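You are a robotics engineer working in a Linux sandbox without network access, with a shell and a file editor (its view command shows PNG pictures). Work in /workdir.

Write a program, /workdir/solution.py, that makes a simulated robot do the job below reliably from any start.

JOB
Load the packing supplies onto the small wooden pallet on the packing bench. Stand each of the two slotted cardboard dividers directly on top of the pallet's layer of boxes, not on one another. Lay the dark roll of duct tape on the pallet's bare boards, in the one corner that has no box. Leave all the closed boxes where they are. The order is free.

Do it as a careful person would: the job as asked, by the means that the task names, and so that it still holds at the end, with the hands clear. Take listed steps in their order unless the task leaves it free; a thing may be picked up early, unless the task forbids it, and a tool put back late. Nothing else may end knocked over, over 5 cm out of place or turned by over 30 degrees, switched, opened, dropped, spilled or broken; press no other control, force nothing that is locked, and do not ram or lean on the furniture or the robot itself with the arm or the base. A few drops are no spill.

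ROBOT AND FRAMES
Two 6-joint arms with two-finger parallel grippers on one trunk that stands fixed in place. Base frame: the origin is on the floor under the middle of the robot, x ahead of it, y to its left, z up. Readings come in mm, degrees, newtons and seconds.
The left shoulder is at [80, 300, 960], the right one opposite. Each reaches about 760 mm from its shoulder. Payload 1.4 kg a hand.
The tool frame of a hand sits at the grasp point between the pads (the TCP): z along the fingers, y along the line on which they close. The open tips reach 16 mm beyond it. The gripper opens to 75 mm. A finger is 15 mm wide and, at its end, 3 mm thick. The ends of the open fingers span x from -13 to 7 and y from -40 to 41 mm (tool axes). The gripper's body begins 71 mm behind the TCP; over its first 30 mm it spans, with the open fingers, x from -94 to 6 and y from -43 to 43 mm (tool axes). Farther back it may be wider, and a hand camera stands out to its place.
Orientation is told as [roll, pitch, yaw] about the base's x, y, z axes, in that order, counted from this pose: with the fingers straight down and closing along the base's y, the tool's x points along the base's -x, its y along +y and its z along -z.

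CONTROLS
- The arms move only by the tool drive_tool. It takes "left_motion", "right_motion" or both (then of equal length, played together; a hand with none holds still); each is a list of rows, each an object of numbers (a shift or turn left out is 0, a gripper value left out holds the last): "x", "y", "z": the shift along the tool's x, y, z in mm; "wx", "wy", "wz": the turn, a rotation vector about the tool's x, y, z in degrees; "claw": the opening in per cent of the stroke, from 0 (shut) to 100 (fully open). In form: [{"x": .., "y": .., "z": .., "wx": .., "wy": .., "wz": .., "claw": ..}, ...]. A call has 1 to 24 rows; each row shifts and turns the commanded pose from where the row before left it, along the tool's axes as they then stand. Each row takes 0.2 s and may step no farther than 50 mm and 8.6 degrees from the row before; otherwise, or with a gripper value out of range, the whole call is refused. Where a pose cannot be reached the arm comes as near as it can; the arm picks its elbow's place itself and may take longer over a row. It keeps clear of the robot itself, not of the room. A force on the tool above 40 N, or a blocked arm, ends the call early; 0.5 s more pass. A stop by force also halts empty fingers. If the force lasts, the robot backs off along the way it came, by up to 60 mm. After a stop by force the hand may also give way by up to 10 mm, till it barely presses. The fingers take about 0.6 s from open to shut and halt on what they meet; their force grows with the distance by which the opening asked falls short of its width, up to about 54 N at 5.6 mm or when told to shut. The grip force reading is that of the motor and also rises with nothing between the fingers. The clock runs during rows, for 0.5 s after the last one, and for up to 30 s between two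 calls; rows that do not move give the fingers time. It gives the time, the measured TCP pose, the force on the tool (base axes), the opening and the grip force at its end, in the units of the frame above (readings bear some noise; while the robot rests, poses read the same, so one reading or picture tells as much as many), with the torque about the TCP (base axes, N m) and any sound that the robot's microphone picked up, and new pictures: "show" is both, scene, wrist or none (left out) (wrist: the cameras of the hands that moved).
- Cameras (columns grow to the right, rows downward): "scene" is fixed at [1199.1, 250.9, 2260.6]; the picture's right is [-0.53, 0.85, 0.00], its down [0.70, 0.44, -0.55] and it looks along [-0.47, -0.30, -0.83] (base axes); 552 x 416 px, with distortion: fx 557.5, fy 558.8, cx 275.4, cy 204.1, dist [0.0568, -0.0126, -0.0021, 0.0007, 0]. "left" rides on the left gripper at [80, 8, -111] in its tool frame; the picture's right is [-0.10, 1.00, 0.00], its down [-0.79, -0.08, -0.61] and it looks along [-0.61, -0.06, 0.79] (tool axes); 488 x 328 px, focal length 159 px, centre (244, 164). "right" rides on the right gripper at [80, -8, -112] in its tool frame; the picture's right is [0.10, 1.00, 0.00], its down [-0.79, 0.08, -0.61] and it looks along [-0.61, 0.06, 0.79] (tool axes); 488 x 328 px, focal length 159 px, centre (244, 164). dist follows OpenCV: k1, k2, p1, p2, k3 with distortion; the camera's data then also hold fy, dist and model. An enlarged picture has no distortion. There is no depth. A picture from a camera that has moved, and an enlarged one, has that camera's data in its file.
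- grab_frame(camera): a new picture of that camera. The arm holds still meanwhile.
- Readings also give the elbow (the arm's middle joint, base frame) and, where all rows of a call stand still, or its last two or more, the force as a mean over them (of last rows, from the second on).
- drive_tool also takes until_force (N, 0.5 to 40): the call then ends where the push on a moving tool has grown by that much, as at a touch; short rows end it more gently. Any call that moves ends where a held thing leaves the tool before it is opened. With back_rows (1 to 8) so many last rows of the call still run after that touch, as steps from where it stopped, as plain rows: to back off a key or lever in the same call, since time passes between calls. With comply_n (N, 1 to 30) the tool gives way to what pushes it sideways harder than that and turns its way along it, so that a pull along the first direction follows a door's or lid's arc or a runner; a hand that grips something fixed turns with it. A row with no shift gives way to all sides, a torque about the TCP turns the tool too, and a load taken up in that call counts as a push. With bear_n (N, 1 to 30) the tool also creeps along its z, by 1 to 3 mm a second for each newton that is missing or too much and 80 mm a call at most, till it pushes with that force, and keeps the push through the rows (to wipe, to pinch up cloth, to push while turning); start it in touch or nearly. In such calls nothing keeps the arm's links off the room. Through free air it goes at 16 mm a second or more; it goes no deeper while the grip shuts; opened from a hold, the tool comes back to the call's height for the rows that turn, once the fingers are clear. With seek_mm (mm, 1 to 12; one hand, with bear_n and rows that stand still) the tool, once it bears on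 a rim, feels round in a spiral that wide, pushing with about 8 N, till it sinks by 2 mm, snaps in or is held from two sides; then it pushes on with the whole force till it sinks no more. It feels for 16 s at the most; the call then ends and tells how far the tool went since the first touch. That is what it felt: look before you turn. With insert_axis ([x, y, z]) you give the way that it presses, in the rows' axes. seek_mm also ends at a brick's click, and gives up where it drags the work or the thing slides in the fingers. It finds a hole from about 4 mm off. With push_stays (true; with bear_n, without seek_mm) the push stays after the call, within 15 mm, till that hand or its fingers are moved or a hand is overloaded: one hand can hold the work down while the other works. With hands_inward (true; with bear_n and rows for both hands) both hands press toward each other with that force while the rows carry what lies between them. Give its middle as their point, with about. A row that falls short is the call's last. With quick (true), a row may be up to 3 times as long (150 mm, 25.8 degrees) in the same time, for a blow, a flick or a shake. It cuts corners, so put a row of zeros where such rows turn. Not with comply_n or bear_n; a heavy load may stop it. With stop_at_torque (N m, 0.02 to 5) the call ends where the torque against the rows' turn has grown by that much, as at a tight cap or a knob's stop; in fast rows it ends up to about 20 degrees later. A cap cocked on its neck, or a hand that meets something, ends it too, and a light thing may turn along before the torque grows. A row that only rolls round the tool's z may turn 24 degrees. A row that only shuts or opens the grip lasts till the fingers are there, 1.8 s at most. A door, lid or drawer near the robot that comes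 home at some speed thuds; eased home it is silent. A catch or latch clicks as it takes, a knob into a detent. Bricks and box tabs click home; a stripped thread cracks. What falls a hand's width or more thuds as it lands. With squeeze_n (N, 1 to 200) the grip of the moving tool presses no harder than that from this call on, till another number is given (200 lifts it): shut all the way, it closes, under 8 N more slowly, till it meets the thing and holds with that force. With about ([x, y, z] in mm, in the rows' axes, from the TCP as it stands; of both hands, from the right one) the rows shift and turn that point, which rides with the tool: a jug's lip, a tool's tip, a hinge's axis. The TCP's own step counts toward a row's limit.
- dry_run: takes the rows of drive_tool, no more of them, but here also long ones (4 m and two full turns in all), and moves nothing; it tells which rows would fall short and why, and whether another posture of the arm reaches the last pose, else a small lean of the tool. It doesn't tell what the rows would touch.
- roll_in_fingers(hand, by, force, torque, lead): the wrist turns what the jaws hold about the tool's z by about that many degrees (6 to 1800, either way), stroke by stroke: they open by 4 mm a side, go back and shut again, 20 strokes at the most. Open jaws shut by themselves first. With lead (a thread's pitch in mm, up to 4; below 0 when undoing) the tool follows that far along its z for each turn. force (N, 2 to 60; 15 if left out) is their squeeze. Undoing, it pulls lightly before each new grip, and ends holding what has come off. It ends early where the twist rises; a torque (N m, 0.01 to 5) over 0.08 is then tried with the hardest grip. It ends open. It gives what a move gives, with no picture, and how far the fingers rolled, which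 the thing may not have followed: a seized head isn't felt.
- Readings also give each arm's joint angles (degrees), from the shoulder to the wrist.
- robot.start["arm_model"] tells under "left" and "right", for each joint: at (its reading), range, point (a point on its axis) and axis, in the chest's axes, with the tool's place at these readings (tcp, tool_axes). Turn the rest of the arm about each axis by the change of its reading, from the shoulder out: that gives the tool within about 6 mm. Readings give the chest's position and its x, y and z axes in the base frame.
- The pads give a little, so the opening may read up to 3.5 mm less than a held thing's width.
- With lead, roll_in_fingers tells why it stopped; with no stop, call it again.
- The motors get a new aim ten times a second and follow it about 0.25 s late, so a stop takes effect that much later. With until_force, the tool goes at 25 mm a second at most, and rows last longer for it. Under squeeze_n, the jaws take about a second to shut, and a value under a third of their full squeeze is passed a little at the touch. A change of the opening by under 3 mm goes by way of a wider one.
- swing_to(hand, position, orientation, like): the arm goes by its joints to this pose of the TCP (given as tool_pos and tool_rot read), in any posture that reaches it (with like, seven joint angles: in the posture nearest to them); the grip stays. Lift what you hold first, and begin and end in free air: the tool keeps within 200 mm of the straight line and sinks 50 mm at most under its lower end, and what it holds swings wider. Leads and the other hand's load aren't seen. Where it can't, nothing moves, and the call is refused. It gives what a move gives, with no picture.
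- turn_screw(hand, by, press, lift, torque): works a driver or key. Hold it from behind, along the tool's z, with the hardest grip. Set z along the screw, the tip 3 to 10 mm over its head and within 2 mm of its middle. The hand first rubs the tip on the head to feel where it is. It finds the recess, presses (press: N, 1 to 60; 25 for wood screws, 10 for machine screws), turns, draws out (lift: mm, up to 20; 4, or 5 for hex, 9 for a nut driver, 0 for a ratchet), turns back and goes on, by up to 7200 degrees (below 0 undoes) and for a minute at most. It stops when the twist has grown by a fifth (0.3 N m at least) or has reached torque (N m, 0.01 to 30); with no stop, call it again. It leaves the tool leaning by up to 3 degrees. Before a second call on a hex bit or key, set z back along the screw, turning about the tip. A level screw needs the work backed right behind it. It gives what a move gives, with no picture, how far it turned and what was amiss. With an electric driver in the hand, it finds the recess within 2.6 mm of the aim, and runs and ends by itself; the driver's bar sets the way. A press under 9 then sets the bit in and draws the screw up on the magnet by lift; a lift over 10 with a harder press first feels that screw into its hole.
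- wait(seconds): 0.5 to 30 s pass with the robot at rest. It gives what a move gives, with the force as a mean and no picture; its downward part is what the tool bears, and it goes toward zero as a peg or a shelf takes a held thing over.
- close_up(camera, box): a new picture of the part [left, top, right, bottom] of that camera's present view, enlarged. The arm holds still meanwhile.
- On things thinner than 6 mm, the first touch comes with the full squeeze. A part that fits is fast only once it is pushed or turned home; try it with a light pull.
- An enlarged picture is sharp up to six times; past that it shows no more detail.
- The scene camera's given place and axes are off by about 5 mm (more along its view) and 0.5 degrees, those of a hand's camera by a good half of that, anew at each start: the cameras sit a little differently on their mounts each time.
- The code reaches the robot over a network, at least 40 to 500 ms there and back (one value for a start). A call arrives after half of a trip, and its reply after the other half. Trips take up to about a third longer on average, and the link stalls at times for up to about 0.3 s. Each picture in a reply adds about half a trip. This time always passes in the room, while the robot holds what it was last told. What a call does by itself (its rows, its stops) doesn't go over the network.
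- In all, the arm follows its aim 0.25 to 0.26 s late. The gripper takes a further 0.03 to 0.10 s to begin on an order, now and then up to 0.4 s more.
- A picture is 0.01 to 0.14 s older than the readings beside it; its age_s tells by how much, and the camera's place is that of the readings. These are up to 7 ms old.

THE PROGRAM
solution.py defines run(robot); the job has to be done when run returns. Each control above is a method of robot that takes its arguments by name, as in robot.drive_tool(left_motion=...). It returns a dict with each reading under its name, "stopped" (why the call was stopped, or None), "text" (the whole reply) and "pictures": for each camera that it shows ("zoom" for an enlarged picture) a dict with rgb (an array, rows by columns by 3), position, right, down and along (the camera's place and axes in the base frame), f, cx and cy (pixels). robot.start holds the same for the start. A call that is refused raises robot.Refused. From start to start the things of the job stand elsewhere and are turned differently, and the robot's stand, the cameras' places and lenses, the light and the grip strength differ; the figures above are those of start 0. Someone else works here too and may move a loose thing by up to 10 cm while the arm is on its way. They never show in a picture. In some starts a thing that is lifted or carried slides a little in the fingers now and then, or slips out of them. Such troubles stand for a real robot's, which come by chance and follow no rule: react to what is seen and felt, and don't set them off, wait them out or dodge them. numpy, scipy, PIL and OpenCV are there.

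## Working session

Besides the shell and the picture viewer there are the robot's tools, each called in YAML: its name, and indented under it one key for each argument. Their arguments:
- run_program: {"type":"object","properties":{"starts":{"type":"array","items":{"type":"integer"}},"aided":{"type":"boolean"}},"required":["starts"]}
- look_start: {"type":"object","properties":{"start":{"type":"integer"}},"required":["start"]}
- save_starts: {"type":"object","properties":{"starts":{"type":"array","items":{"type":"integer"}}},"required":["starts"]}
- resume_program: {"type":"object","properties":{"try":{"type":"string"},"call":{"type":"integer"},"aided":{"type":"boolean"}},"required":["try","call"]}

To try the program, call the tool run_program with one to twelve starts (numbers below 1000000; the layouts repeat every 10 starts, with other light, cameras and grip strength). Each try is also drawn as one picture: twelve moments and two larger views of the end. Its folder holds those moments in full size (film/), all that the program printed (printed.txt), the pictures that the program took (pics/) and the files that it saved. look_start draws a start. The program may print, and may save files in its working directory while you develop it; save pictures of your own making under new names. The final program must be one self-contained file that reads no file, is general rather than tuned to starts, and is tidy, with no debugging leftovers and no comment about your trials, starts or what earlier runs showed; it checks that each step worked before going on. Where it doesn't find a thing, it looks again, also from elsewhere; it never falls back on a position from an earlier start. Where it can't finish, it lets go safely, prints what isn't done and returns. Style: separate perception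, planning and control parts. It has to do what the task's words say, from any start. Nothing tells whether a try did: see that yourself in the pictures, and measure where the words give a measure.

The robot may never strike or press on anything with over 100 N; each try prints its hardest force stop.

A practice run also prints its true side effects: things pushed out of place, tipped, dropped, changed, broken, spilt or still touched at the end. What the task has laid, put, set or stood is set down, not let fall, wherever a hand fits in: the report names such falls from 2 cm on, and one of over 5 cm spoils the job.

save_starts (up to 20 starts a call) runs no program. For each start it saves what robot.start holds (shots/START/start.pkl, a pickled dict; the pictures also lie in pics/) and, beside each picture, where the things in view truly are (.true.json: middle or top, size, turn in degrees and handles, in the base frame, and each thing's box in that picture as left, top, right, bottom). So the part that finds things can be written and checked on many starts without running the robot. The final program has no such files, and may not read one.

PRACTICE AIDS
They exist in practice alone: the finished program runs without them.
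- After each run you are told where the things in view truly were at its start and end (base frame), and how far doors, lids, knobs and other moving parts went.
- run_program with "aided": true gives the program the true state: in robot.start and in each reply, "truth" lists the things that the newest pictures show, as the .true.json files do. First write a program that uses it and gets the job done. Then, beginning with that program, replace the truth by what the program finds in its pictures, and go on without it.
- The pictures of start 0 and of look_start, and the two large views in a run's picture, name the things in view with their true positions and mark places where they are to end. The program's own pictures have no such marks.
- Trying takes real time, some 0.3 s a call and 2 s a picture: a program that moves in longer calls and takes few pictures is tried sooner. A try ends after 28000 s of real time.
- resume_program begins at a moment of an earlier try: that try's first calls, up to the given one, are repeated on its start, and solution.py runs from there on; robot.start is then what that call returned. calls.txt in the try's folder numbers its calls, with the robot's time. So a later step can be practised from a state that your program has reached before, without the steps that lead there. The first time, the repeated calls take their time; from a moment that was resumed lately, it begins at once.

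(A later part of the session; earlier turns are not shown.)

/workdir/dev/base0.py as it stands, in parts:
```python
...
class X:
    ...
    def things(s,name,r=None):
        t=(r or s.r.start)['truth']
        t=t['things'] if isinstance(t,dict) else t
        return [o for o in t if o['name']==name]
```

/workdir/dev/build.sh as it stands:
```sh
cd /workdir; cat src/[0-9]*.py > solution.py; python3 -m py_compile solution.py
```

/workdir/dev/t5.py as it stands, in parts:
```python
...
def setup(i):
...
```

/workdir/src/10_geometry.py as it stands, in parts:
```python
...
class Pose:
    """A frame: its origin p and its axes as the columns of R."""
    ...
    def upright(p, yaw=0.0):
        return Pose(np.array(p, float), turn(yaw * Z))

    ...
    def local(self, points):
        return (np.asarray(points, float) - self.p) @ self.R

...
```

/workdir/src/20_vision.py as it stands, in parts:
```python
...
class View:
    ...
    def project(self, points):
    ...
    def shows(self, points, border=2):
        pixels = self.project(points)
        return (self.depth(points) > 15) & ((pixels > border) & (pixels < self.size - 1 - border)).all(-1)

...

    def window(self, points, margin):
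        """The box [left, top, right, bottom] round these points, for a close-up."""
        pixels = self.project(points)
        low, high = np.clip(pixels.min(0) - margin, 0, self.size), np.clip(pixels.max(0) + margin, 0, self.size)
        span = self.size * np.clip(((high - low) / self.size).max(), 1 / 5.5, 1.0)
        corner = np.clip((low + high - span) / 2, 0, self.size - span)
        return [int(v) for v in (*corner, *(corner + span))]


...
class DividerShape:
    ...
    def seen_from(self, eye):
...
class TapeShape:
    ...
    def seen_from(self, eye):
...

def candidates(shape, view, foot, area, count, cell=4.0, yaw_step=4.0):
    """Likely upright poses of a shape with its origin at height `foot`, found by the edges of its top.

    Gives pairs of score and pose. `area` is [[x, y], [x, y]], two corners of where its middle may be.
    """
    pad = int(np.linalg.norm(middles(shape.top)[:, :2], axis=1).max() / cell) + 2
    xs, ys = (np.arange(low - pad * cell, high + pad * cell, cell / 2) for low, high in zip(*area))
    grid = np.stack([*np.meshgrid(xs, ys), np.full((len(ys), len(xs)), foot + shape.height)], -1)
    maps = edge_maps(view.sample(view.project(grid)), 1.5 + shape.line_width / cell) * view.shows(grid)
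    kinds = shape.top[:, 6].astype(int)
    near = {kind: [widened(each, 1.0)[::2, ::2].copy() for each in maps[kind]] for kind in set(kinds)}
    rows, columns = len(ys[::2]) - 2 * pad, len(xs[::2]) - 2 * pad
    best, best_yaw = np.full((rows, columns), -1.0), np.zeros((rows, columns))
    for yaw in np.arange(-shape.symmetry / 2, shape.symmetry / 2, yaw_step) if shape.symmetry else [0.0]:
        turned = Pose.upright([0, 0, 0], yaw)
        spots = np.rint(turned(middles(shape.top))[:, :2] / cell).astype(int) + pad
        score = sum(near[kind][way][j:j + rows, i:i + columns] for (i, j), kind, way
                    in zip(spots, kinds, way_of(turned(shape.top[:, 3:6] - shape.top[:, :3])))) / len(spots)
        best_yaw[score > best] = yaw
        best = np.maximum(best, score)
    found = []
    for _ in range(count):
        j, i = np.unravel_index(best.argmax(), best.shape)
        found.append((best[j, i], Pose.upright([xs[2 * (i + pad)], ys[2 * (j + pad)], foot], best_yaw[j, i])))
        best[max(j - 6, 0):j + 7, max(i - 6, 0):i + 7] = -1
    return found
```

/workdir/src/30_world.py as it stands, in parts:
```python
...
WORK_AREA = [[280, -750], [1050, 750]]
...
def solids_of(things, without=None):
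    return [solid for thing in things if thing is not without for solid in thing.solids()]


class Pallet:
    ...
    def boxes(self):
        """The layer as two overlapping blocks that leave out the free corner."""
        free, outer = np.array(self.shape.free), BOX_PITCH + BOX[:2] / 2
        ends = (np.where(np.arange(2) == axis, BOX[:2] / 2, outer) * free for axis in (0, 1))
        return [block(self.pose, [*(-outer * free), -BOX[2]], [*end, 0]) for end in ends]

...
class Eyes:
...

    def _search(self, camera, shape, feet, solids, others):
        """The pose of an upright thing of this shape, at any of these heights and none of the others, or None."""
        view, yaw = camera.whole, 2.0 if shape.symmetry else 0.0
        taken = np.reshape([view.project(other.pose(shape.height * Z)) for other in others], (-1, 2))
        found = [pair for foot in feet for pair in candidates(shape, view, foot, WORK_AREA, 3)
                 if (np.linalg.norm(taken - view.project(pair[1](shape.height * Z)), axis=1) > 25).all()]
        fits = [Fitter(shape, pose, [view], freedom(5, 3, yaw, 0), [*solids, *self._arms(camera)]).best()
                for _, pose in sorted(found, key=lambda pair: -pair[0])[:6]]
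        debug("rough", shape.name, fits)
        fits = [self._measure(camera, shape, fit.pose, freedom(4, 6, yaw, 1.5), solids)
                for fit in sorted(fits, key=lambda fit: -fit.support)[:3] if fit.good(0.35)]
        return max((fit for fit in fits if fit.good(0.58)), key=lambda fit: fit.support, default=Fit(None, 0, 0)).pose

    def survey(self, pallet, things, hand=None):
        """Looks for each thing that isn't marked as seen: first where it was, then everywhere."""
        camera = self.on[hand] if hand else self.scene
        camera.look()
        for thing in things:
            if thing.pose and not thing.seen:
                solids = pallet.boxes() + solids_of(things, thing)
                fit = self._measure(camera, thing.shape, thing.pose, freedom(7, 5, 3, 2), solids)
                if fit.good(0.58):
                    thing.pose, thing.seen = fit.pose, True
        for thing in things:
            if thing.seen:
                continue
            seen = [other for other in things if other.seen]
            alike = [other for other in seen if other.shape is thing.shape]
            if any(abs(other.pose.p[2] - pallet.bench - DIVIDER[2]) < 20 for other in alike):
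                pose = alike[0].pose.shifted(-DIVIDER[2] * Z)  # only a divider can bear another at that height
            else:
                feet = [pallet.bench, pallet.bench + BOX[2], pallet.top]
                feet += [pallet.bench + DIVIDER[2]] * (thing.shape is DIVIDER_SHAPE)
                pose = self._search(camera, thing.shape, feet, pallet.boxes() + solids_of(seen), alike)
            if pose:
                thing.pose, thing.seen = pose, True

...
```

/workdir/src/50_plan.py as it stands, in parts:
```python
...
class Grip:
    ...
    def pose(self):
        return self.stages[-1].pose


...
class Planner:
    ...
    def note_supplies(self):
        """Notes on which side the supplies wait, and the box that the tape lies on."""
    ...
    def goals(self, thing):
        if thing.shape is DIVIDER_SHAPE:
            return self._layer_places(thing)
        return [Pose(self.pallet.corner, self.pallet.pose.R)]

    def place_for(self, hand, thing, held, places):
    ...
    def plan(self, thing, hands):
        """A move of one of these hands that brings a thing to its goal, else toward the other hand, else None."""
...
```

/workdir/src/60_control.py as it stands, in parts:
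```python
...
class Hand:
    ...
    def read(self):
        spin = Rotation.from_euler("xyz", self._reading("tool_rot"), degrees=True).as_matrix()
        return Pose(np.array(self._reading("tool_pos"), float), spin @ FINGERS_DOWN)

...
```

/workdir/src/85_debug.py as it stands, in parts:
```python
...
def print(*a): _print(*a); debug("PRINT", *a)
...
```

```bash
cd /workdir && python3 - <<'EOF'
def sub(f,a,b,n=1):
    s=open(f).read(); assert a in s,(f,a); open(f,'w').write(s.replace(a,b,n))
V='src/20_vision.py'; W='src/30_world.py'; P='src/50_plan.py'
sub(V,'''    def window(self, points, margin):''','''    def unexplained(self, points, things):
        """Which points are in view and don't show on the outline of one of these things."""
        mask = np.ones(self.size[::-1], np.uint8)
        for thing in things:
            ends = thing.shape.seen_from(thing.pose.local(self.pose.p))[:, :6].reshape(-1, 2, 3)
            ends = thing.pose(ends)[self.shows(thing.pose(ends), -30).all(1)]
            cv2.polylines(mask, list(np.rint(self.project(ends)).astype(np.int32)), False, 0, 4)
        return cv2.remap(mask, self.project(points).astype(np.float32), None, cv2.INTER_NEAREST) * self.shows(points)

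    def window(self, points, margin):''')
sub(V,"def candidates(shape, view, foot, area, count, cell=4.0, yaw_step=4.0):","def candidates(shape, view, foot, area, count, known=(), cell=4.0, yaw_step=4.0):")
sub(V,"""two corners of where its middle may be.
""","""two corners of where its middle may be.
    The edges of the known things don't count.
""")
sub(V,"1.5 + shape.line_width / cell) * view.shows(grid)","1.5 + shape.line_width / cell) * view.unexplained(grid, known)")
sub(W,'''    def _search(self, camera, shape, feet, solids, others):
        """The pose of an upright thing of this shape, at any of these heights and none of the others, or None."""
        view, yaw = camera.whole, 2.0 if shape.symmetry else 0.0
        taken = np.reshape([view.project(other.pose(shape.height * Z)) for other in others], (-1, 2))
        found = [pair for foot in feet for pair in candidates(shape, view, foot, WORK_AREA, 3)
                 if (np.linalg.norm(taken - view.project(pair[1](shape.height * Z)), axis=1) > 25).all()]
''','''    def _search(self, camera, shape, feet, solids, known):
        """The pose of an upright thing of this shape, at any of these heights and not a known one, or None."""
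        view, yaw = camera.whole, 2.0 if shape.symmetry else 0.0
        found = [pair for foot in feet for pair in candidates(shape, view, foot, WORK_AREA, 3, known)]
''')
sub(W,"pallet.boxes() + solids_of(seen), alike)","pallet.boxes() + solids_of(seen), seen)")
sub(P,'''        return [Pose(self.pallet.corner, self.pallet.pose.R)]
''','''        off_boxes = self.pallet.pose.R @ [*np.multiply(self.pallet.shape.free, [4, 7]), 0]
        return [Pose(self.pallet.corner + off_boxes, self.pallet.pose.R)]
''')
EOF
sh dev/build.sh
cat > dev/t11.py <<'EOF'
exec(open('/workdir/dev/t5.py').read().split("if __name__")[0])
job=setup(1)
for pal in ([510,-300],[560,-200],[560,-350],[610,-300],[610,-350],[660,-250],[660,-300],[660,-350],[710,-250],[710,-300]):
    pal=np.array([*pal,1070.]); job.pallet.pose=Pose.upright(pal); d=pal+[-90,480,-60]
    for t,p in zip(job.things,(d,d-[0,0,150],pal+[120,480,-100])): t.pose,t.seen=Pose.upright(p),True
    job.planner.note_supplies(); out=[]
    for t in job.things[:2]:
        m=job.planner.plan(t,job.hands)
        out.append(m and f"{m.hand.side} p{180-m.grip.pose.tilt:.0f} {'layer' if m.place.p[2]>1000 else 'RELAY'}")
        t.pose=job.planner.goals(t)[0]
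    t=job.things[2]
    for off in ([-14,50],[0,0],[14,50],[14,0],[-14,-50],[14,-50]):
        t.pose=Pose.upright(pal+[120+off[0],480+off[1],-100]); job.planner.note_supplies()
        m=job.planner.plan(t,job.hands); out.append(m and f"{m.hand.side[0]}{180-m.grip.pose.tilt:.0f}{'' if m.place.p[2]>900 else ' RELAY'}")
    print(pal[:2],out)
EOF
python3 dev/t11.py; cat dev/t3.py | head -30
```

```text
[ 510. -300.] ['right p85 layer', 'right p65 layer', 'l42', 'l46', 'l46', 'l48', 'r74', 'r82']
[ 560. -200.] [None, 'right p85 layer', 'l50', 'l54', 'l56', 'l56', 'l50', 'l56']
[ 560. -350.] ['right p75 layer', 'right p75 layer', 'l52', 'l58', 'l58', 'l62', 'r76', 'r82']
[ 610. -300.] ['right p85 layer', 'right p75 layer', 'l62', 'l68', 'l68', 'l70', 'l66', 'l74']
[ 610. -350.] ['right p75 layer', 'right p75 layer', 'l64', 'l70', 'l70', 'l74', 'l70', 'l78']
[ 660. -250.] [None, 'right p85 layer', 'l74', 'l80', 'l82', 'l82', 'l78', None]
[ 660. -300.] ['right p95 layer', 'right p80 layer', 'l74', 'l82', 'l82', None, 'l80', None]
[ 660. -350.] ['right p85 layer', 'right p85 layer', 'l78', 'l82', None, None, 'l82', None]
[ 710. -250.] [None, 'right p95 layer', None, None, None, None, None, None]
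[ 710. -300.] ['right p95 layer', 'right p90 layer', None, None, None, None, None, None]
exec(open('/workdir/dev/devlib.py').read())
debug=lambda *a:None
debug_fit=lambda *a:None
for i in (map(int,sys.argv[1:]) if sys.argv[1:] else range(20)):
    s=start(i); T=truth(i)
    class R:
        start=s; Refused=KeyError
        def grab_frame(self,camera): return {'pictures':{camera:s['pictures'][camera]}}
        def close_up(self,camera,box): return {'pictures':{'zoom':s['pictures'][camera]}}
    t0=time.time(); job=Job(R()); p=job.eyes.find_pallet()
    top=np.array([t for t in T if t['name']=='pallet stack'][0]['top'])
    if p is None: print(i,'NO PALLET'); continue
    t1=time.time(); job.eyes.survey(p,job.things)
    print(i,p.pose.p-top,p.shape.free,[(t.name,None if not t.seen else t.pose.p-p.pose.p) for t in job.things],f'{t1-t0:.1f} {time.time()-t1:.1f}')
```

```bash
cd /workdir && ls && ls src dev && wc -l src/*.py && cat src/10_geometry.py src/20_vision.py
```

```text
__pycache__
debug.txt
dev
old
pics
runs
shots
solution.py
src
start0
dev:
base0.py
build.sh
devlib.py
e1.py
e2.py
e3.py
e4.py
kin.py
m0.png
m1.png
m2.png
mont.py
slides.py
t1.py
t10.py
t11.py
t2.py
t3.py
t4.py
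t5.py
t6.py
t7.py
t8.py
t9.py
v.png

src:
10_geometry.py
20_vision.py
30_world.py
40_arm.py
50_plan.py
60_control.py
70_job.py
85_debug.py
90_run.py
  143 src/10_geometry.py
  376 src/20_vision.py
  221 src/30_world.py
  214 src/40_arm.py
  190 src/50_plan.py
  161 src/60_control.py
  252 src/70_job.py
   44 src/85_debug.py
    2 src/90_run.py
 1603 total
"""Load a small pallet: two dividers onto its layer of boxes, a roll of tape into its free corner.

The file has four parts: perception (where things and hands are), planning (grips, places and
paths), control (moving one hand) and the job itself. Lengths are in mm, angles in degrees.
"""
import heapq
from dataclasses import dataclass

import cv2
import numpy as np
from scipy.spatial.transform import Rotation

# Sizes of the things
BOX = np.array([128.0, 190.0, 110.0])
BOX_PITCH = np.array([134.0, 198.0])
PALLET = np.array([400.0, 600.0, 100.0])
DIVIDER = np.array([164.0, 246.0, 150.0])
CROSS_PANEL_Y, PANEL_THICKNESS = 41.0, 2.0
TAPE_RADIUS, CORE_RADIUS, HOLE_RADIUS, TAPE_HEIGHT = 57.5, 41.0, 38.0, 48.0

X, Y, Z = np.eye(3)
FINGERS_DOWN = np.diag([-1.0, 1.0, -1.0])


# ======================================================================================
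# Geometry
# ======================================================================================

def unit(v):
    return v / np.maximum(np.linalg.norm(v, axis=-1, keepdims=True), 1e-9)


def turn(vector):
    """Matrix of a rotation vector, or of each of many."""
    return Rotation.from_rotvec(vector, degrees=True).as_matrix()


def turn_vector(matrix):
    return Rotation.from_matrix(matrix).as_rotvec(degrees=True)


def wrap(angle, period=360.0):
    return (angle + period / 2) % period - period / 2


def bearing(v):
    return np.degrees(np.arctan2(v[..., 1], v[..., 0]))


@dataclass
class Pose:
    """A frame: its origin p and its axes as the columns of R."""
    p: np.ndarray
    R: np.ndarray

    @staticmethod
    def upright(p, yaw=0.0):
        return Pose(np.array(p, float), turn(yaw * Z))

    def __call__(self, points):
        return np.asarray(points, float) @ self.R.T + self.p

    def __matmul__(self, other):
        return Pose(self(other.p), self.R @ other.R)

    def local(self, points):
        return (np.asarray(points, float) - self.p) @ self.R

    def inverse(self):
        return Pose(-self.p @ self.R, self.R.T)

    def shifted(self, shift):
        return Pose(self.p + shift, self.R)

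    def turned(self, vector, about):
        spin = turn(vector)
        return Pose(about + spin @ (self.p - about), spin @ self.R)

    def distance_to(self, other):
        return np.linalg.norm(other.p - self.p)

    def angle_to(self, other):
        return np.linalg.norm(turn_vector(self.R.T @ other.R))

    def twist_to(self, other, pivot):
        """The turn about a pivot and the shift that take this frame to another."""
        return np.concatenate([turn_vector(other.R @ self.R.T), other(self.local(pivot)) - pivot])

    @property
    def yaw(self):
        return bearing(self.R[:, 0])

    @property
    def tilt(self):
        return np.degrees(np.arccos(np.clip(self.R[2, 2], -1, 1)))


ORIGIN = Pose.upright([0, 0, 0])


@dataclass
class Block:
    """A cuboid about the origin of its pose."""
    pose: Pose
    half: np.ndarray

    def distance(self, points):
        beyond = np.abs(self.pose.local(points)) - self.half
        return np.linalg.norm(np.maximum(beyond, 0), axis=-1) + np.minimum(beyond.max(-1), 0)

    def hides(self, points, eye, skip=3.0):
        """Which points it hides from the eye; the first `skip` mm from a point don't count."""
        start = self.pose.local(points)
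        way = self.pose.local(eye) - start
        length = np.linalg.norm(way, axis=-1)
        way = np.where(np.abs(way) < 1e-6, 1e-6, way) / length[:, None]
        a, b = (-self.half - start) / way, (self.half - start) / way
        enter, leave = np.minimum(a, b).max(-1), np.maximum(a, b).min(-1)
        return np.maximum(enter, skip) < np.minimum(leave, length)


def block(frame, low, high):
    """The cuboid between two corners that are given in a frame."""
    low, high = np.array(low, float), np.array(high, float)
    return Block(Pose(frame((low + high) / 2), frame.R), np.abs(high - low) / 2)


@dataclass
class Balls:
    """A body made of spheres."""
    centres: np.ndarray
    radii: np.ndarray

    def distance(self, points):
        return (np.linalg.norm(points[..., None, :] - self.centres, axis=-1) - self.radii).min(-1)

    def hides(self, points, eye):
        way = unit(eye - points)
        offset = self.centres - points[:, None]
        along = np.clip(np.einsum("pbk,pk->pb", offset, way), 0, np.linalg.norm(eye - points, axis=1)[:, None])
        return (np.linalg.norm(offset - along[..., None] * way[:, None], axis=-1) < self.radii).any(1)


# ======================================================================================
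# Perception: fitting outlines to pictures
# ======================================================================================

STEP, LIGHT, DARK = range(3)  # an edge shows as a step in colour, a light line or a dark line
WAYS = 12                     # directions of edges that are told apart


class View:
    """A picture and the camera that took it."""

    def __init__(self, picture, correction=ORIGIN):
        axes = np.column_stack([picture["right"], picture["down"], picture["along"]])
        self.pose = correction @ Pose(np.array(picture["position"], float), Rotation.from_matrix(axes).as_matrix())
        self.focal = np.array([picture["f"], picture.get("fy", picture["f"])], float)
        self.centre = np.array([picture["cx"], picture["cy"]], float)
        self.dist = np.array(picture.get("dist", np.zeros(5)), float)
        self.size = np.array(picture["rgb"].shape[1::-1])
        self.rgb = picture["rgb"]
        logs = np.log(cv2.GaussianBlur(self.rgb.astype(np.float32), (0, 0), 0.6) + 15)
        red, green, blue = logs.transpose(2, 0, 1)
        self.image = np.dstack([(red + green + blue) / 3, 1.2 * (red - green), 0.9 * (green - blue)])

    def depth(self, points):
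        return self.pose.local(points)[..., 2]

    def project(self, points):
        local = self.pose.local(points)
        x, y = np.moveaxis(local[..., :2] / np.maximum(local[..., 2:], 1.0), -1, 0)
        k1, k2, p1, p2, k3 = self.dist
        r = np.minimum(x * x + y * y, 1.0)
        gain = 1 + r * (k1 + r * (k2 + r * k3))
        bent = [x * gain + 2 * p1 * x * y + p2 * (r + 2 * x * x), y * gain + p1 * (r + 2 * y * y) + 2 * p2 * x * y]
        return np.stack(bent, -1) * self.focal + self.centre - 0.5

    def shows(self, points, border=2):
        pixels = self.project(points)
        return (self.depth(points) > 15) & ((pixels > border) & (pixels < self.size - 1 - border)).all(-1)

    def sample(self, pixels):
        """The picture's brightness and two colour values at these pixels."""
        flat = pixels.reshape(pixels.shape[0], -1, 2).astype(np.float32)
        values = cv2.remap(self.image, flat, None, cv2.INTER_LINEAR, borderMode=cv2.BORDER_REPLICATE)
        return values.reshape(*pixels.shape[:-1], 3)

    def unexplained(self, points, things):
        """Which points are in view and don't show on the outline of one of these things."""
        mask = np.ones(self.size[::-1], np.uint8)
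        for thing in things:
            ends = thing.shape.seen_from(thing.pose.local(self.pose.p))[:, :6].reshape(-1, 2, 3)
            ends = thing.pose(ends)[self.shows(thing.pose(ends), -30).all(1)]
            cv2.polylines(mask, list(np.rint(self.project(ends)).astype(np.int32)), False, 0, 4)
        return cv2.remap(mask, self.project(points).astype(np.float32), None, cv2.INTER_NEAREST) * self.shows(points)

    def window(self, points, margin):
        """The box [left, top, right, bottom] round these points, for a close-up."""
        pixels = self.project(points)
        low, high = np.clip(pixels.min(0) - margin, 0, self.size), np.clip(pixels.max(0) + margin, 0, self.size)
        span = self.size * np.clip(((high - low) / self.size).max(), 1 / 5.5, 1.0)
        corner = np.clip((low + high - span) / 2, 0, self.size - span)
        return [int(v) for v in (*corner, *(corner + span))]


def pieces(start, end, kind, weight=1.0, length=20.0):
    """An edge cut into short pieces: rows of start, end, kind and weight (how surely it shows)."""
    start, end = np.array(start, float), np.array(end, float)
    stops = np.linspace(start, end, max(1, round(np.linalg.norm(end - start) / length)) + 1)
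    return np.column_stack([stops[:-1], stops[1:], np.tile([kind, weight], (len(stops) - 1, 1))])


def circle(radius, height, kind, count=28):
    angles = np.linspace(0, 2 * np.pi, count + 1)
    radius *= 1 + (np.pi / count) ** 2 / 3
    stops = np.column_stack([radius * np.cos(angles), radius * np.sin(angles), np.full(count + 1, height)])
    return np.column_stack([stops[:-1], stops[1:], np.tile([kind, 1.0], (count, 1))])


def middles(edges):
    return (edges[:, :3] + edges[:, 3:6]) / 2


def unhidden(edges, solids, eye, frame=ORIGIN):
    points, hidden = frame(middles(edges)), np.zeros(len(edges), bool)
    for solid in solids:
        hidden |= solid.hides(points, eye)
    return edges[~hidden]


class DividerShape:
    """A long panel along y through two cross panels; the origin is in the middle of its foot."""
    name = "divider"
    line_width = PANEL_THICKNESS + 1
    height = DIVIDER[2]
    symmetry = 180

    def __init__(self):
        self.panels = [(Pose.upright([0, 0, 0], 90), DIVIDER[1] / 2, 0.0)]  # frame, half length, rounding on top
        self.panels += [(Pose.upright([0, side * CROSS_PANEL_Y, 0]), DIVIDER[0] / 2, 14.0) for side in (-1, 1)]
        self.top = np.vstack([self._rim(panel, 0, self.height, LIGHT) for panel in self.panels])
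        self.foot = np.vstack([frame(np.linspace(-half, half, 9)[:, None] * X) for frame, half, _ in self.panels])
        self.points = np.vstack([self.foot + share * self.height * Z for share in (0, 0.5, 1)])

    @staticmethod
    def _rim(panel, face, height, kind, weight=1.0):
        frame, half, rounded = panel
        inner, outer = (8.0, half - 0.7 * rounded) if rounded else (0.0, half)
        return np.vstack([pieces(frame([side * inner, face, height]), frame([side * outer, face, height]), kind, weight)
                          for side in (-1, 1)])

    def solids(self, pose):
        return [block(pose @ frame, [-half, -1, 0], [half, 1, self.height]) for frame, half, _ in self.panels]

    def seen_from(self, eye):
        edges = []
        for panel in self.panels:
            frame, half, rounded = panel
            along, across, up = frame.local(eye)
            near = np.copysign(PANEL_THICKNESS / 2, across)
            for height, lead, weight in ((self.height, up - self.height, 1.0), (0.0, -up, 0.4)):
                cut_shows = lead > 0.2 * np.linalg.norm(eye)
                edges.append(self._rim(panel, 0 if cut_shows else near, height, LIGHT if cut_shows else STEP, weight))
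            for end in (-half, half):
                face, weight = (near, 1.0) if along / end < 1 else (-near, 0.7)
                edges.append(pieces(frame([end, face, 4]), frame([end, face, self.height - 4 - rounded]), STEP, weight))
            if rounded:
                crease = [np.copysign(PANEL_THICKNESS / 2, along), near]
                edges.append(pieces(frame([*crease, 8]), frame([*crease, self.height - 8]), STEP, 0.3))
        return unhidden(np.vstack(edges), [Block(s.pose, s.half - 0.9) for s in self.solids(ORIGIN)], eye)


class TapeShape:
    """A dark ring with a light core; the origin is in the middle of its lower face."""
    name = "tape"
    line_width = CORE_RADIUS - HOLE_RADIUS
    height = TAPE_HEIGHT
    symmetry = 0

    def __init__(self):
        core = (CORE_RADIUS + HOLE_RADIUS) / 2
        self.top, self.bottom = (np.vstack([circle(TAPE_RADIUS, z, STEP), circle(core, z, LIGHT)])
                                 for z in (self.height, 0))
        self.points = np.vstack([circle(TAPE_RADIUS, z, STEP, 16)[:, :3] for z in (0, self.height)])

    def solids(self, pose):
        return [block(pose @ Pose.upright([0, 0, 0], yaw), [-TAPE_RADIUS, -24, 0], [TAPE_RADIUS, 24, self.height])
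                for yaw in (0, 45, 90, 135)]

    def seen_from(self, eye):
        seen = []
        for face, lead in ((self.top, eye[2] - self.height), (self.bottom, -eye[2])):
            facing = (face[:, 6] == STEP) & (unit(middles(face)[:, :2]) @ eye[:2] > TAPE_RADIUS)
            seen.append(face if lead > 0.12 * np.linalg.norm(eye) else face[facing])
        reach = np.linalg.norm(eye[:2])
        if reach > 1.5 * TAPE_RADIUS:
            for side in (-1, 1):
                foot = turn((bearing(eye) + side * np.degrees(np.arccos(TAPE_RADIUS / reach))) * Z) @ X * TAPE_RADIUS
                seen.append(pieces(foot + 2 * Z, foot + (self.height - 2) * Z, STEP, length=9.0))
        return np.vstack(seen)


class LayerShape:
    """Three by three boxes, less one corner; the origin is in the middle of their top."""
    line_width = 6.0
    height = 0.0
    symmetry = 180

    def __init__(self, free=None):
        self.free = free
        cells = [(i, j) for i in (-1, 0, 1) for j in (-1, 0, 1) if (i, j) != free]
        edges = []
        for cell in cells:
            for axis, side in ((0, -1), (0, 1), (1, -1), (1, 1)):
                out, along = np.eye(3)[axis] * side, np.eye(3)[1 - axis] * (BOX[1 - axis] / 2 - 4)
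                middle = np.array([*(cell * BOX_PITCH), 0])
                if tuple(cell + out[:2]) not in cells:
                    middle += out * (BOX[axis] / 2 - 0.5)
                    edges.append(pieces(middle - along, middle + along, STEP, length=30.0))
                elif side > 0:
                    middle += out * BOX_PITCH[axis] / 2
                    edges.append(pieces(middle - along, middle + along, DARK, length=30.0))
        self.top = np.vstack(edges)
        self.points = middles(self.top)

    def seen_from(self, eye):
        return self.top


def edge_responses(sample, flank):
    """How plainly a step, a light line and a dark line show; sample(d) gives the colours d across the edge."""
    middle, before, after = sample(0)[..., 0], sample(-flank)[..., 0], sample(flank)[..., 0]
    step = np.sqrt(np.square(sample(1.0) - sample(-1.0)).sum(-1))
    lines = middle - np.maximum(before, after), np.minimum(before, after) - middle
    return [step, *(1.5 * np.maximum(line, 0) for line in lines)]


def edge_maps(image, flank):
    """For each kind and direction of edge, how surely each pixel of an image shows one (0 to 1)."""
    def slid(source, way):
        return cv2.warpAffine(source, np.column_stack([np.eye(2), way]), source.shape[1::-1],
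                              borderMode=cv2.BORDER_REPLICATE)

    maps = np.zeros((3, WAYS, *image.shape[:2]), np.float32)
    for way in range(WAYS):
        along, across = turn(way * 180 / WAYS * Z)[:2, :2].T
        smooth = (slid(image, -2.5 * along) + image + slid(image, 2.5 * along)) / 3
        maps[:, way] = edge_responses(lambda d: slid(smooth, d * across), flank)
    return maps ** 2 / (maps ** 2 + 0.12 ** 2)


def widened(strength, blur):
    """How near each pixel is to an edge, beyond what its surroundings give by chance."""
    width = 2 * int(blur) + 1
    near = cv2.GaussianBlur(cv2.dilate(strength, np.ones((width, width))), (0, 0), blur / 2)
    return near - 0.7 * cv2.blur(near, (4 * width + 13,) * 2)


def way_of(directions):
    return np.rint(bearing(directions) * WAYS / 180).astype(int) % WAYS


def freedom(shift, lift, yaw, tilt):
    """Twists (turn, shift) whose sizes say how far a guess may be off in each way."""
    sizes = np.array([tilt, tilt, yaw, shift, shift, lift], float)
    return np.diag(sizes)[sizes > 0]


class Outline:
    """The pieces of a shape's edges that one picture would show if the shape had a certain pose."""

    def __init__(self, shape, pose, view, solids, border=2):
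        edges = unhidden(shape.seen_from(pose.local(view.pose.p)), solids, view.pose.p, pose)
        start, end = view.project(pose(edges[:, :3])), view.project(pose(edges[:, 3:6]))
        keep = view.shows(pose(middles(edges)), border) & (np.linalg.norm(end - start, axis=1) > 1.5)
        self.view, self.start, self.end = view, start[keep], end[keep]
        self.points, self.kind, self.weight = pose(middles(edges[keep])), edges[keep, 6].astype(int), edges[keep, 7]
        self.normal = unit(self.end - self.start) @ [[0, 1], [-1, 0]]
        self.flank = 1.3 + 0.6 * shape.line_width * view.focal[0] / view.depth(self.points)

    def moved(self, twists, pivot):
        """The pieces' pixels after each of many twists about a pivot."""
        turned = (self.points - pivot) @ np.swapaxes(turn(twists[:, :3]), 1, 2)
        return self.view.project(turned + pivot + twists[:, None, 3:])

    def slope(self, twists, pivot):
        """By how many pixels each twist moves each piece across itself."""
        return 100 * np.einsum("tpk,pk->pt", self.moved(twists / 100, pivot) - self.view.project(self.points), self.normal)

    def overlap(self, maps, twists, pivot, blur):
        """For each twist, the weight of the pieces that it lays near fitting edges."""
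        columns, rows = np.moveaxis(np.rint(self.moved(twists, pivot)).astype(int) + 1, -1, 0)
        columns, rows = np.clip(columns, 0, self.view.size[0] + 1), np.clip(rows, 0, self.view.size[1] + 1)
        ways, total = way_of(self.end - self.start), 0.0
        for kind, way in set(zip(self.kind, ways)):
            group = (self.kind == kind) & (ways == way)
            total += np.pad(widened(maps[kind, way], blur), 1)[rows[:, group], columns[:, group]] @ self.weight[group]
        return total

    def crossings(self, reach=12):
        """The strength and the exact offset of the edges that lie beside each piece, pixel by pixel."""
        offsets = np.arange(-reach - 1, reach + 2)
        line = self.start[:, None] + np.linspace(0.05, 0.95, 7)[:, None] * (self.end - self.start)[:, None]

        def sample(shift):
            across = (offsets + np.reshape(shift, (-1, 1)))[..., None] * self.normal[:, None]
            return self.view.sample(line[:, None] + across[:, :, None]).mean(2)

        response = np.choose(self.kind[:, None], edge_responses(sample, self.flank))
        left, here, right = response[:, :-2], response[:, 1:-1], response[:, 2:]
        strength = np.where((here >= left) & (here > right), here ** 2 / (here ** 2 + 0.07 ** 2), 0)
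        vertex = 0.5 * (right - left) / np.maximum(2 * here - left - right, 1e-6)
        return strength, offsets[1:-1] + np.clip(vertex, -0.5, 0.5)


@dataclass
class Fit:
    pose: Pose
    support: float  # share of the visible outline that the pictures bear out, beyond chance
    extent: float   # weight of the outline's pieces that are in view

    def good(self, least=0.55):
        return self.support > least and self.extent > 12


class Fitter:
    """Finds the pose near a guess at which a shape's outline lies on the edges in some pictures.

    A pose is told as a move: so many of each twist about the pivot, from the guess.
    """

    def __init__(self, shape, guess, views, twists, solids=(), pivot=None):
        self.shape, self.guess, self.views, self.solids = shape, guess, views, solids
        self.twists = np.linalg.qr(twists, mode="r")
        self.pivot = guess(shape.height * Z) if pivot is None else pivot

    def best(self):
        fits = [(self._polish(move), move) for move in self._search()]
        nothing = Fit(self.guess, 0.0, 0.0), 0.0
        return max(fits, key=lambda pair: pair[0].support - 0.004 * np.square(pair[1]).sum(), default=nothing)[0]

    def _pose(self, move):
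        twist = move @ self.twists
        return self.guess.turned(twist[:3], self.pivot).shifted(twist[3:])

    def _outlines(self, pose, border=2):
        outlines = [Outline(self.shape, pose, view, self.solids, border) for view in self.views]
        return [outline for outline in outlines if len(outline.points) >= 6]

    def _search(self, count=4):
        """A few distinct moves that lay the outline near edges, by a narrowing random search."""
        outlines, rng, size = self._outlines(self.guess, -30), np.random.default_rng(0), len(self.twists)
        if not outlines:
            return []
        maps = [edge_maps(outline.view.image, np.median(outline.flank)) for outline in outlines]
        slope = np.vstack([outline.slope(self.twists, self.pivot) for outline in outlines])
        metric, weight = slope.T @ slope / len(slope), sum(outline.weight.sum() for outline in outlines)
        moves = 1.3 * rng.standard_normal((8000, size))
        for blur in np.geomspace(np.clip(np.sqrt(metric.trace()) / 5, 1.5, 8), 1.0, 6):
            score = sum(o.overlap(m, moves @ self.twists, self.pivot, blur) for o, m in zip(outlines, maps)) / weight
            ranked, best = moves[np.argsort(0.004 * (moves ** 2).sum(1) - score)], []
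            while len(ranked) and len(best) < 20:
                best.append(ranked[0])
                apart = ranked - ranked[0]
                ranked = ranked[((apart @ metric) * apart).sum(1) > max(blur, 2.5) ** 2]
            spread = np.linalg.cholesky(np.linalg.inv(metric * size / (1.5 * blur) ** 2 + 3 * np.eye(size)))
            moves = np.vstack([best, np.repeat(best, 100, 0) + rng.standard_normal((100 * len(best), size)) @ spread.T])
        return best[:count]

    def _polish(self, move):
        """The fit that least squares on the nearest edges reach from a move."""
        for blurs in ((3.0, 2.5, 2.0), (2.0, 1.5, 1.2), (1.2, 1.0, 1.0), ()):
            outlines = self._outlines(self._pose(move))
            if not outlines:
                return Fit(self.guess, 0.0, 0.0)
            strength, offset = (np.vstack(part) for part in zip(*(outline.crossings() for outline in outlines)))
            slope = np.vstack([o.slope(self.twists, self.pivot + move @ self.twists[:, 3:]) for o in outlines])
            weight, step = np.concatenate([outline.weight for outline in outlines]), np.zeros(len(move))
            for blur in blurs:
                pull = strength * np.exp(-0.5 * ((offset - (slope @ step)[:, None]) / blur) ** 2)
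                target = np.take_along_axis(offset, pull.argmax(1)[:, None], 1)[:, 0]
                weighted = slope.T * weight * pull.max(1)
                step = np.linalg.solve(weighted @ slope + 0.5 * np.eye(len(move)), weighted @ target - 0.5 * move)
            move = move + step
        borne, *beside = (np.average((strength * np.exp(-0.5 * ((offset - shift) / 1.3) ** 2)).max(1), weights=weight)
                          for shift in (0, -11, -8, -5, 5, 8, 11))
        return Fit(self._pose(move), (borne - np.mean(beside)) / (1 - np.mean(beside)), weight.sum())


def candidates(shape, view, foot, area, count, known=(), cell=4.0, yaw_step=4.0):
    """Likely upright poses of a shape with its origin at height `foot`, found by the edges of its top.

    Gives pairs of score and pose. `area` is [[x, y], [x, y]], two corners of where its middle may be.
    The edges of the known things don't count.
    """
    pad = int(np.linalg.norm(middles(shape.top)[:, :2], axis=1).max() / cell) + 2
    xs, ys = (np.arange(low - pad * cell, high + pad * cell, cell / 2) for low, high in zip(*area))
    grid = np.stack([*np.meshgrid(xs, ys), np.full((len(ys), len(xs)), foot + shape.height)], -1)
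    maps = edge_maps(view.sample(view.project(grid)), 1.5 + shape.line_width / cell) * view.unexplained(grid, known)
    kinds = shape.top[:, 6].astype(int)
    near = {kind: [widened(each, 1.0)[::2, ::2].copy() for each in maps[kind]] for kind in set(kinds)}
    rows, columns = len(ys[::2]) - 2 * pad, len(xs[::2]) - 2 * pad
    best, best_yaw = np.full((rows, columns), -1.0), np.zeros((rows, columns))
    for yaw in np.arange(-shape.symmetry / 2, shape.symmetry / 2, yaw_step) if shape.symmetry else [0.0]:
        turned = Pose.upright([0, 0, 0], yaw)
        spots = np.rint(turned(middles(shape.top))[:, :2] / cell).astype(int) + pad
        score = sum(near[kind][way][j:j + rows, i:i + columns] for (i, j), kind, way
                    in zip(spots, kinds, way_of(turned(shape.top[:, 3:6] - shape.top[:, :3])))) / len(spots)
        best_yaw[score > best] = yaw
        best = np.maximum(best, score)
    found = []
    for _ in range(count):
        j, i = np.unravel_index(best.argmax(), best.shape)
        found.append((best[j, i], Pose.upright([xs[2 * (i + pad)], ys[2 * (j + pad)], foot], best_yaw[j, i])))
        best[max(j - 6, 0):j + 7, max(i - 6, 0):i + 7] = -1
    return found
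```

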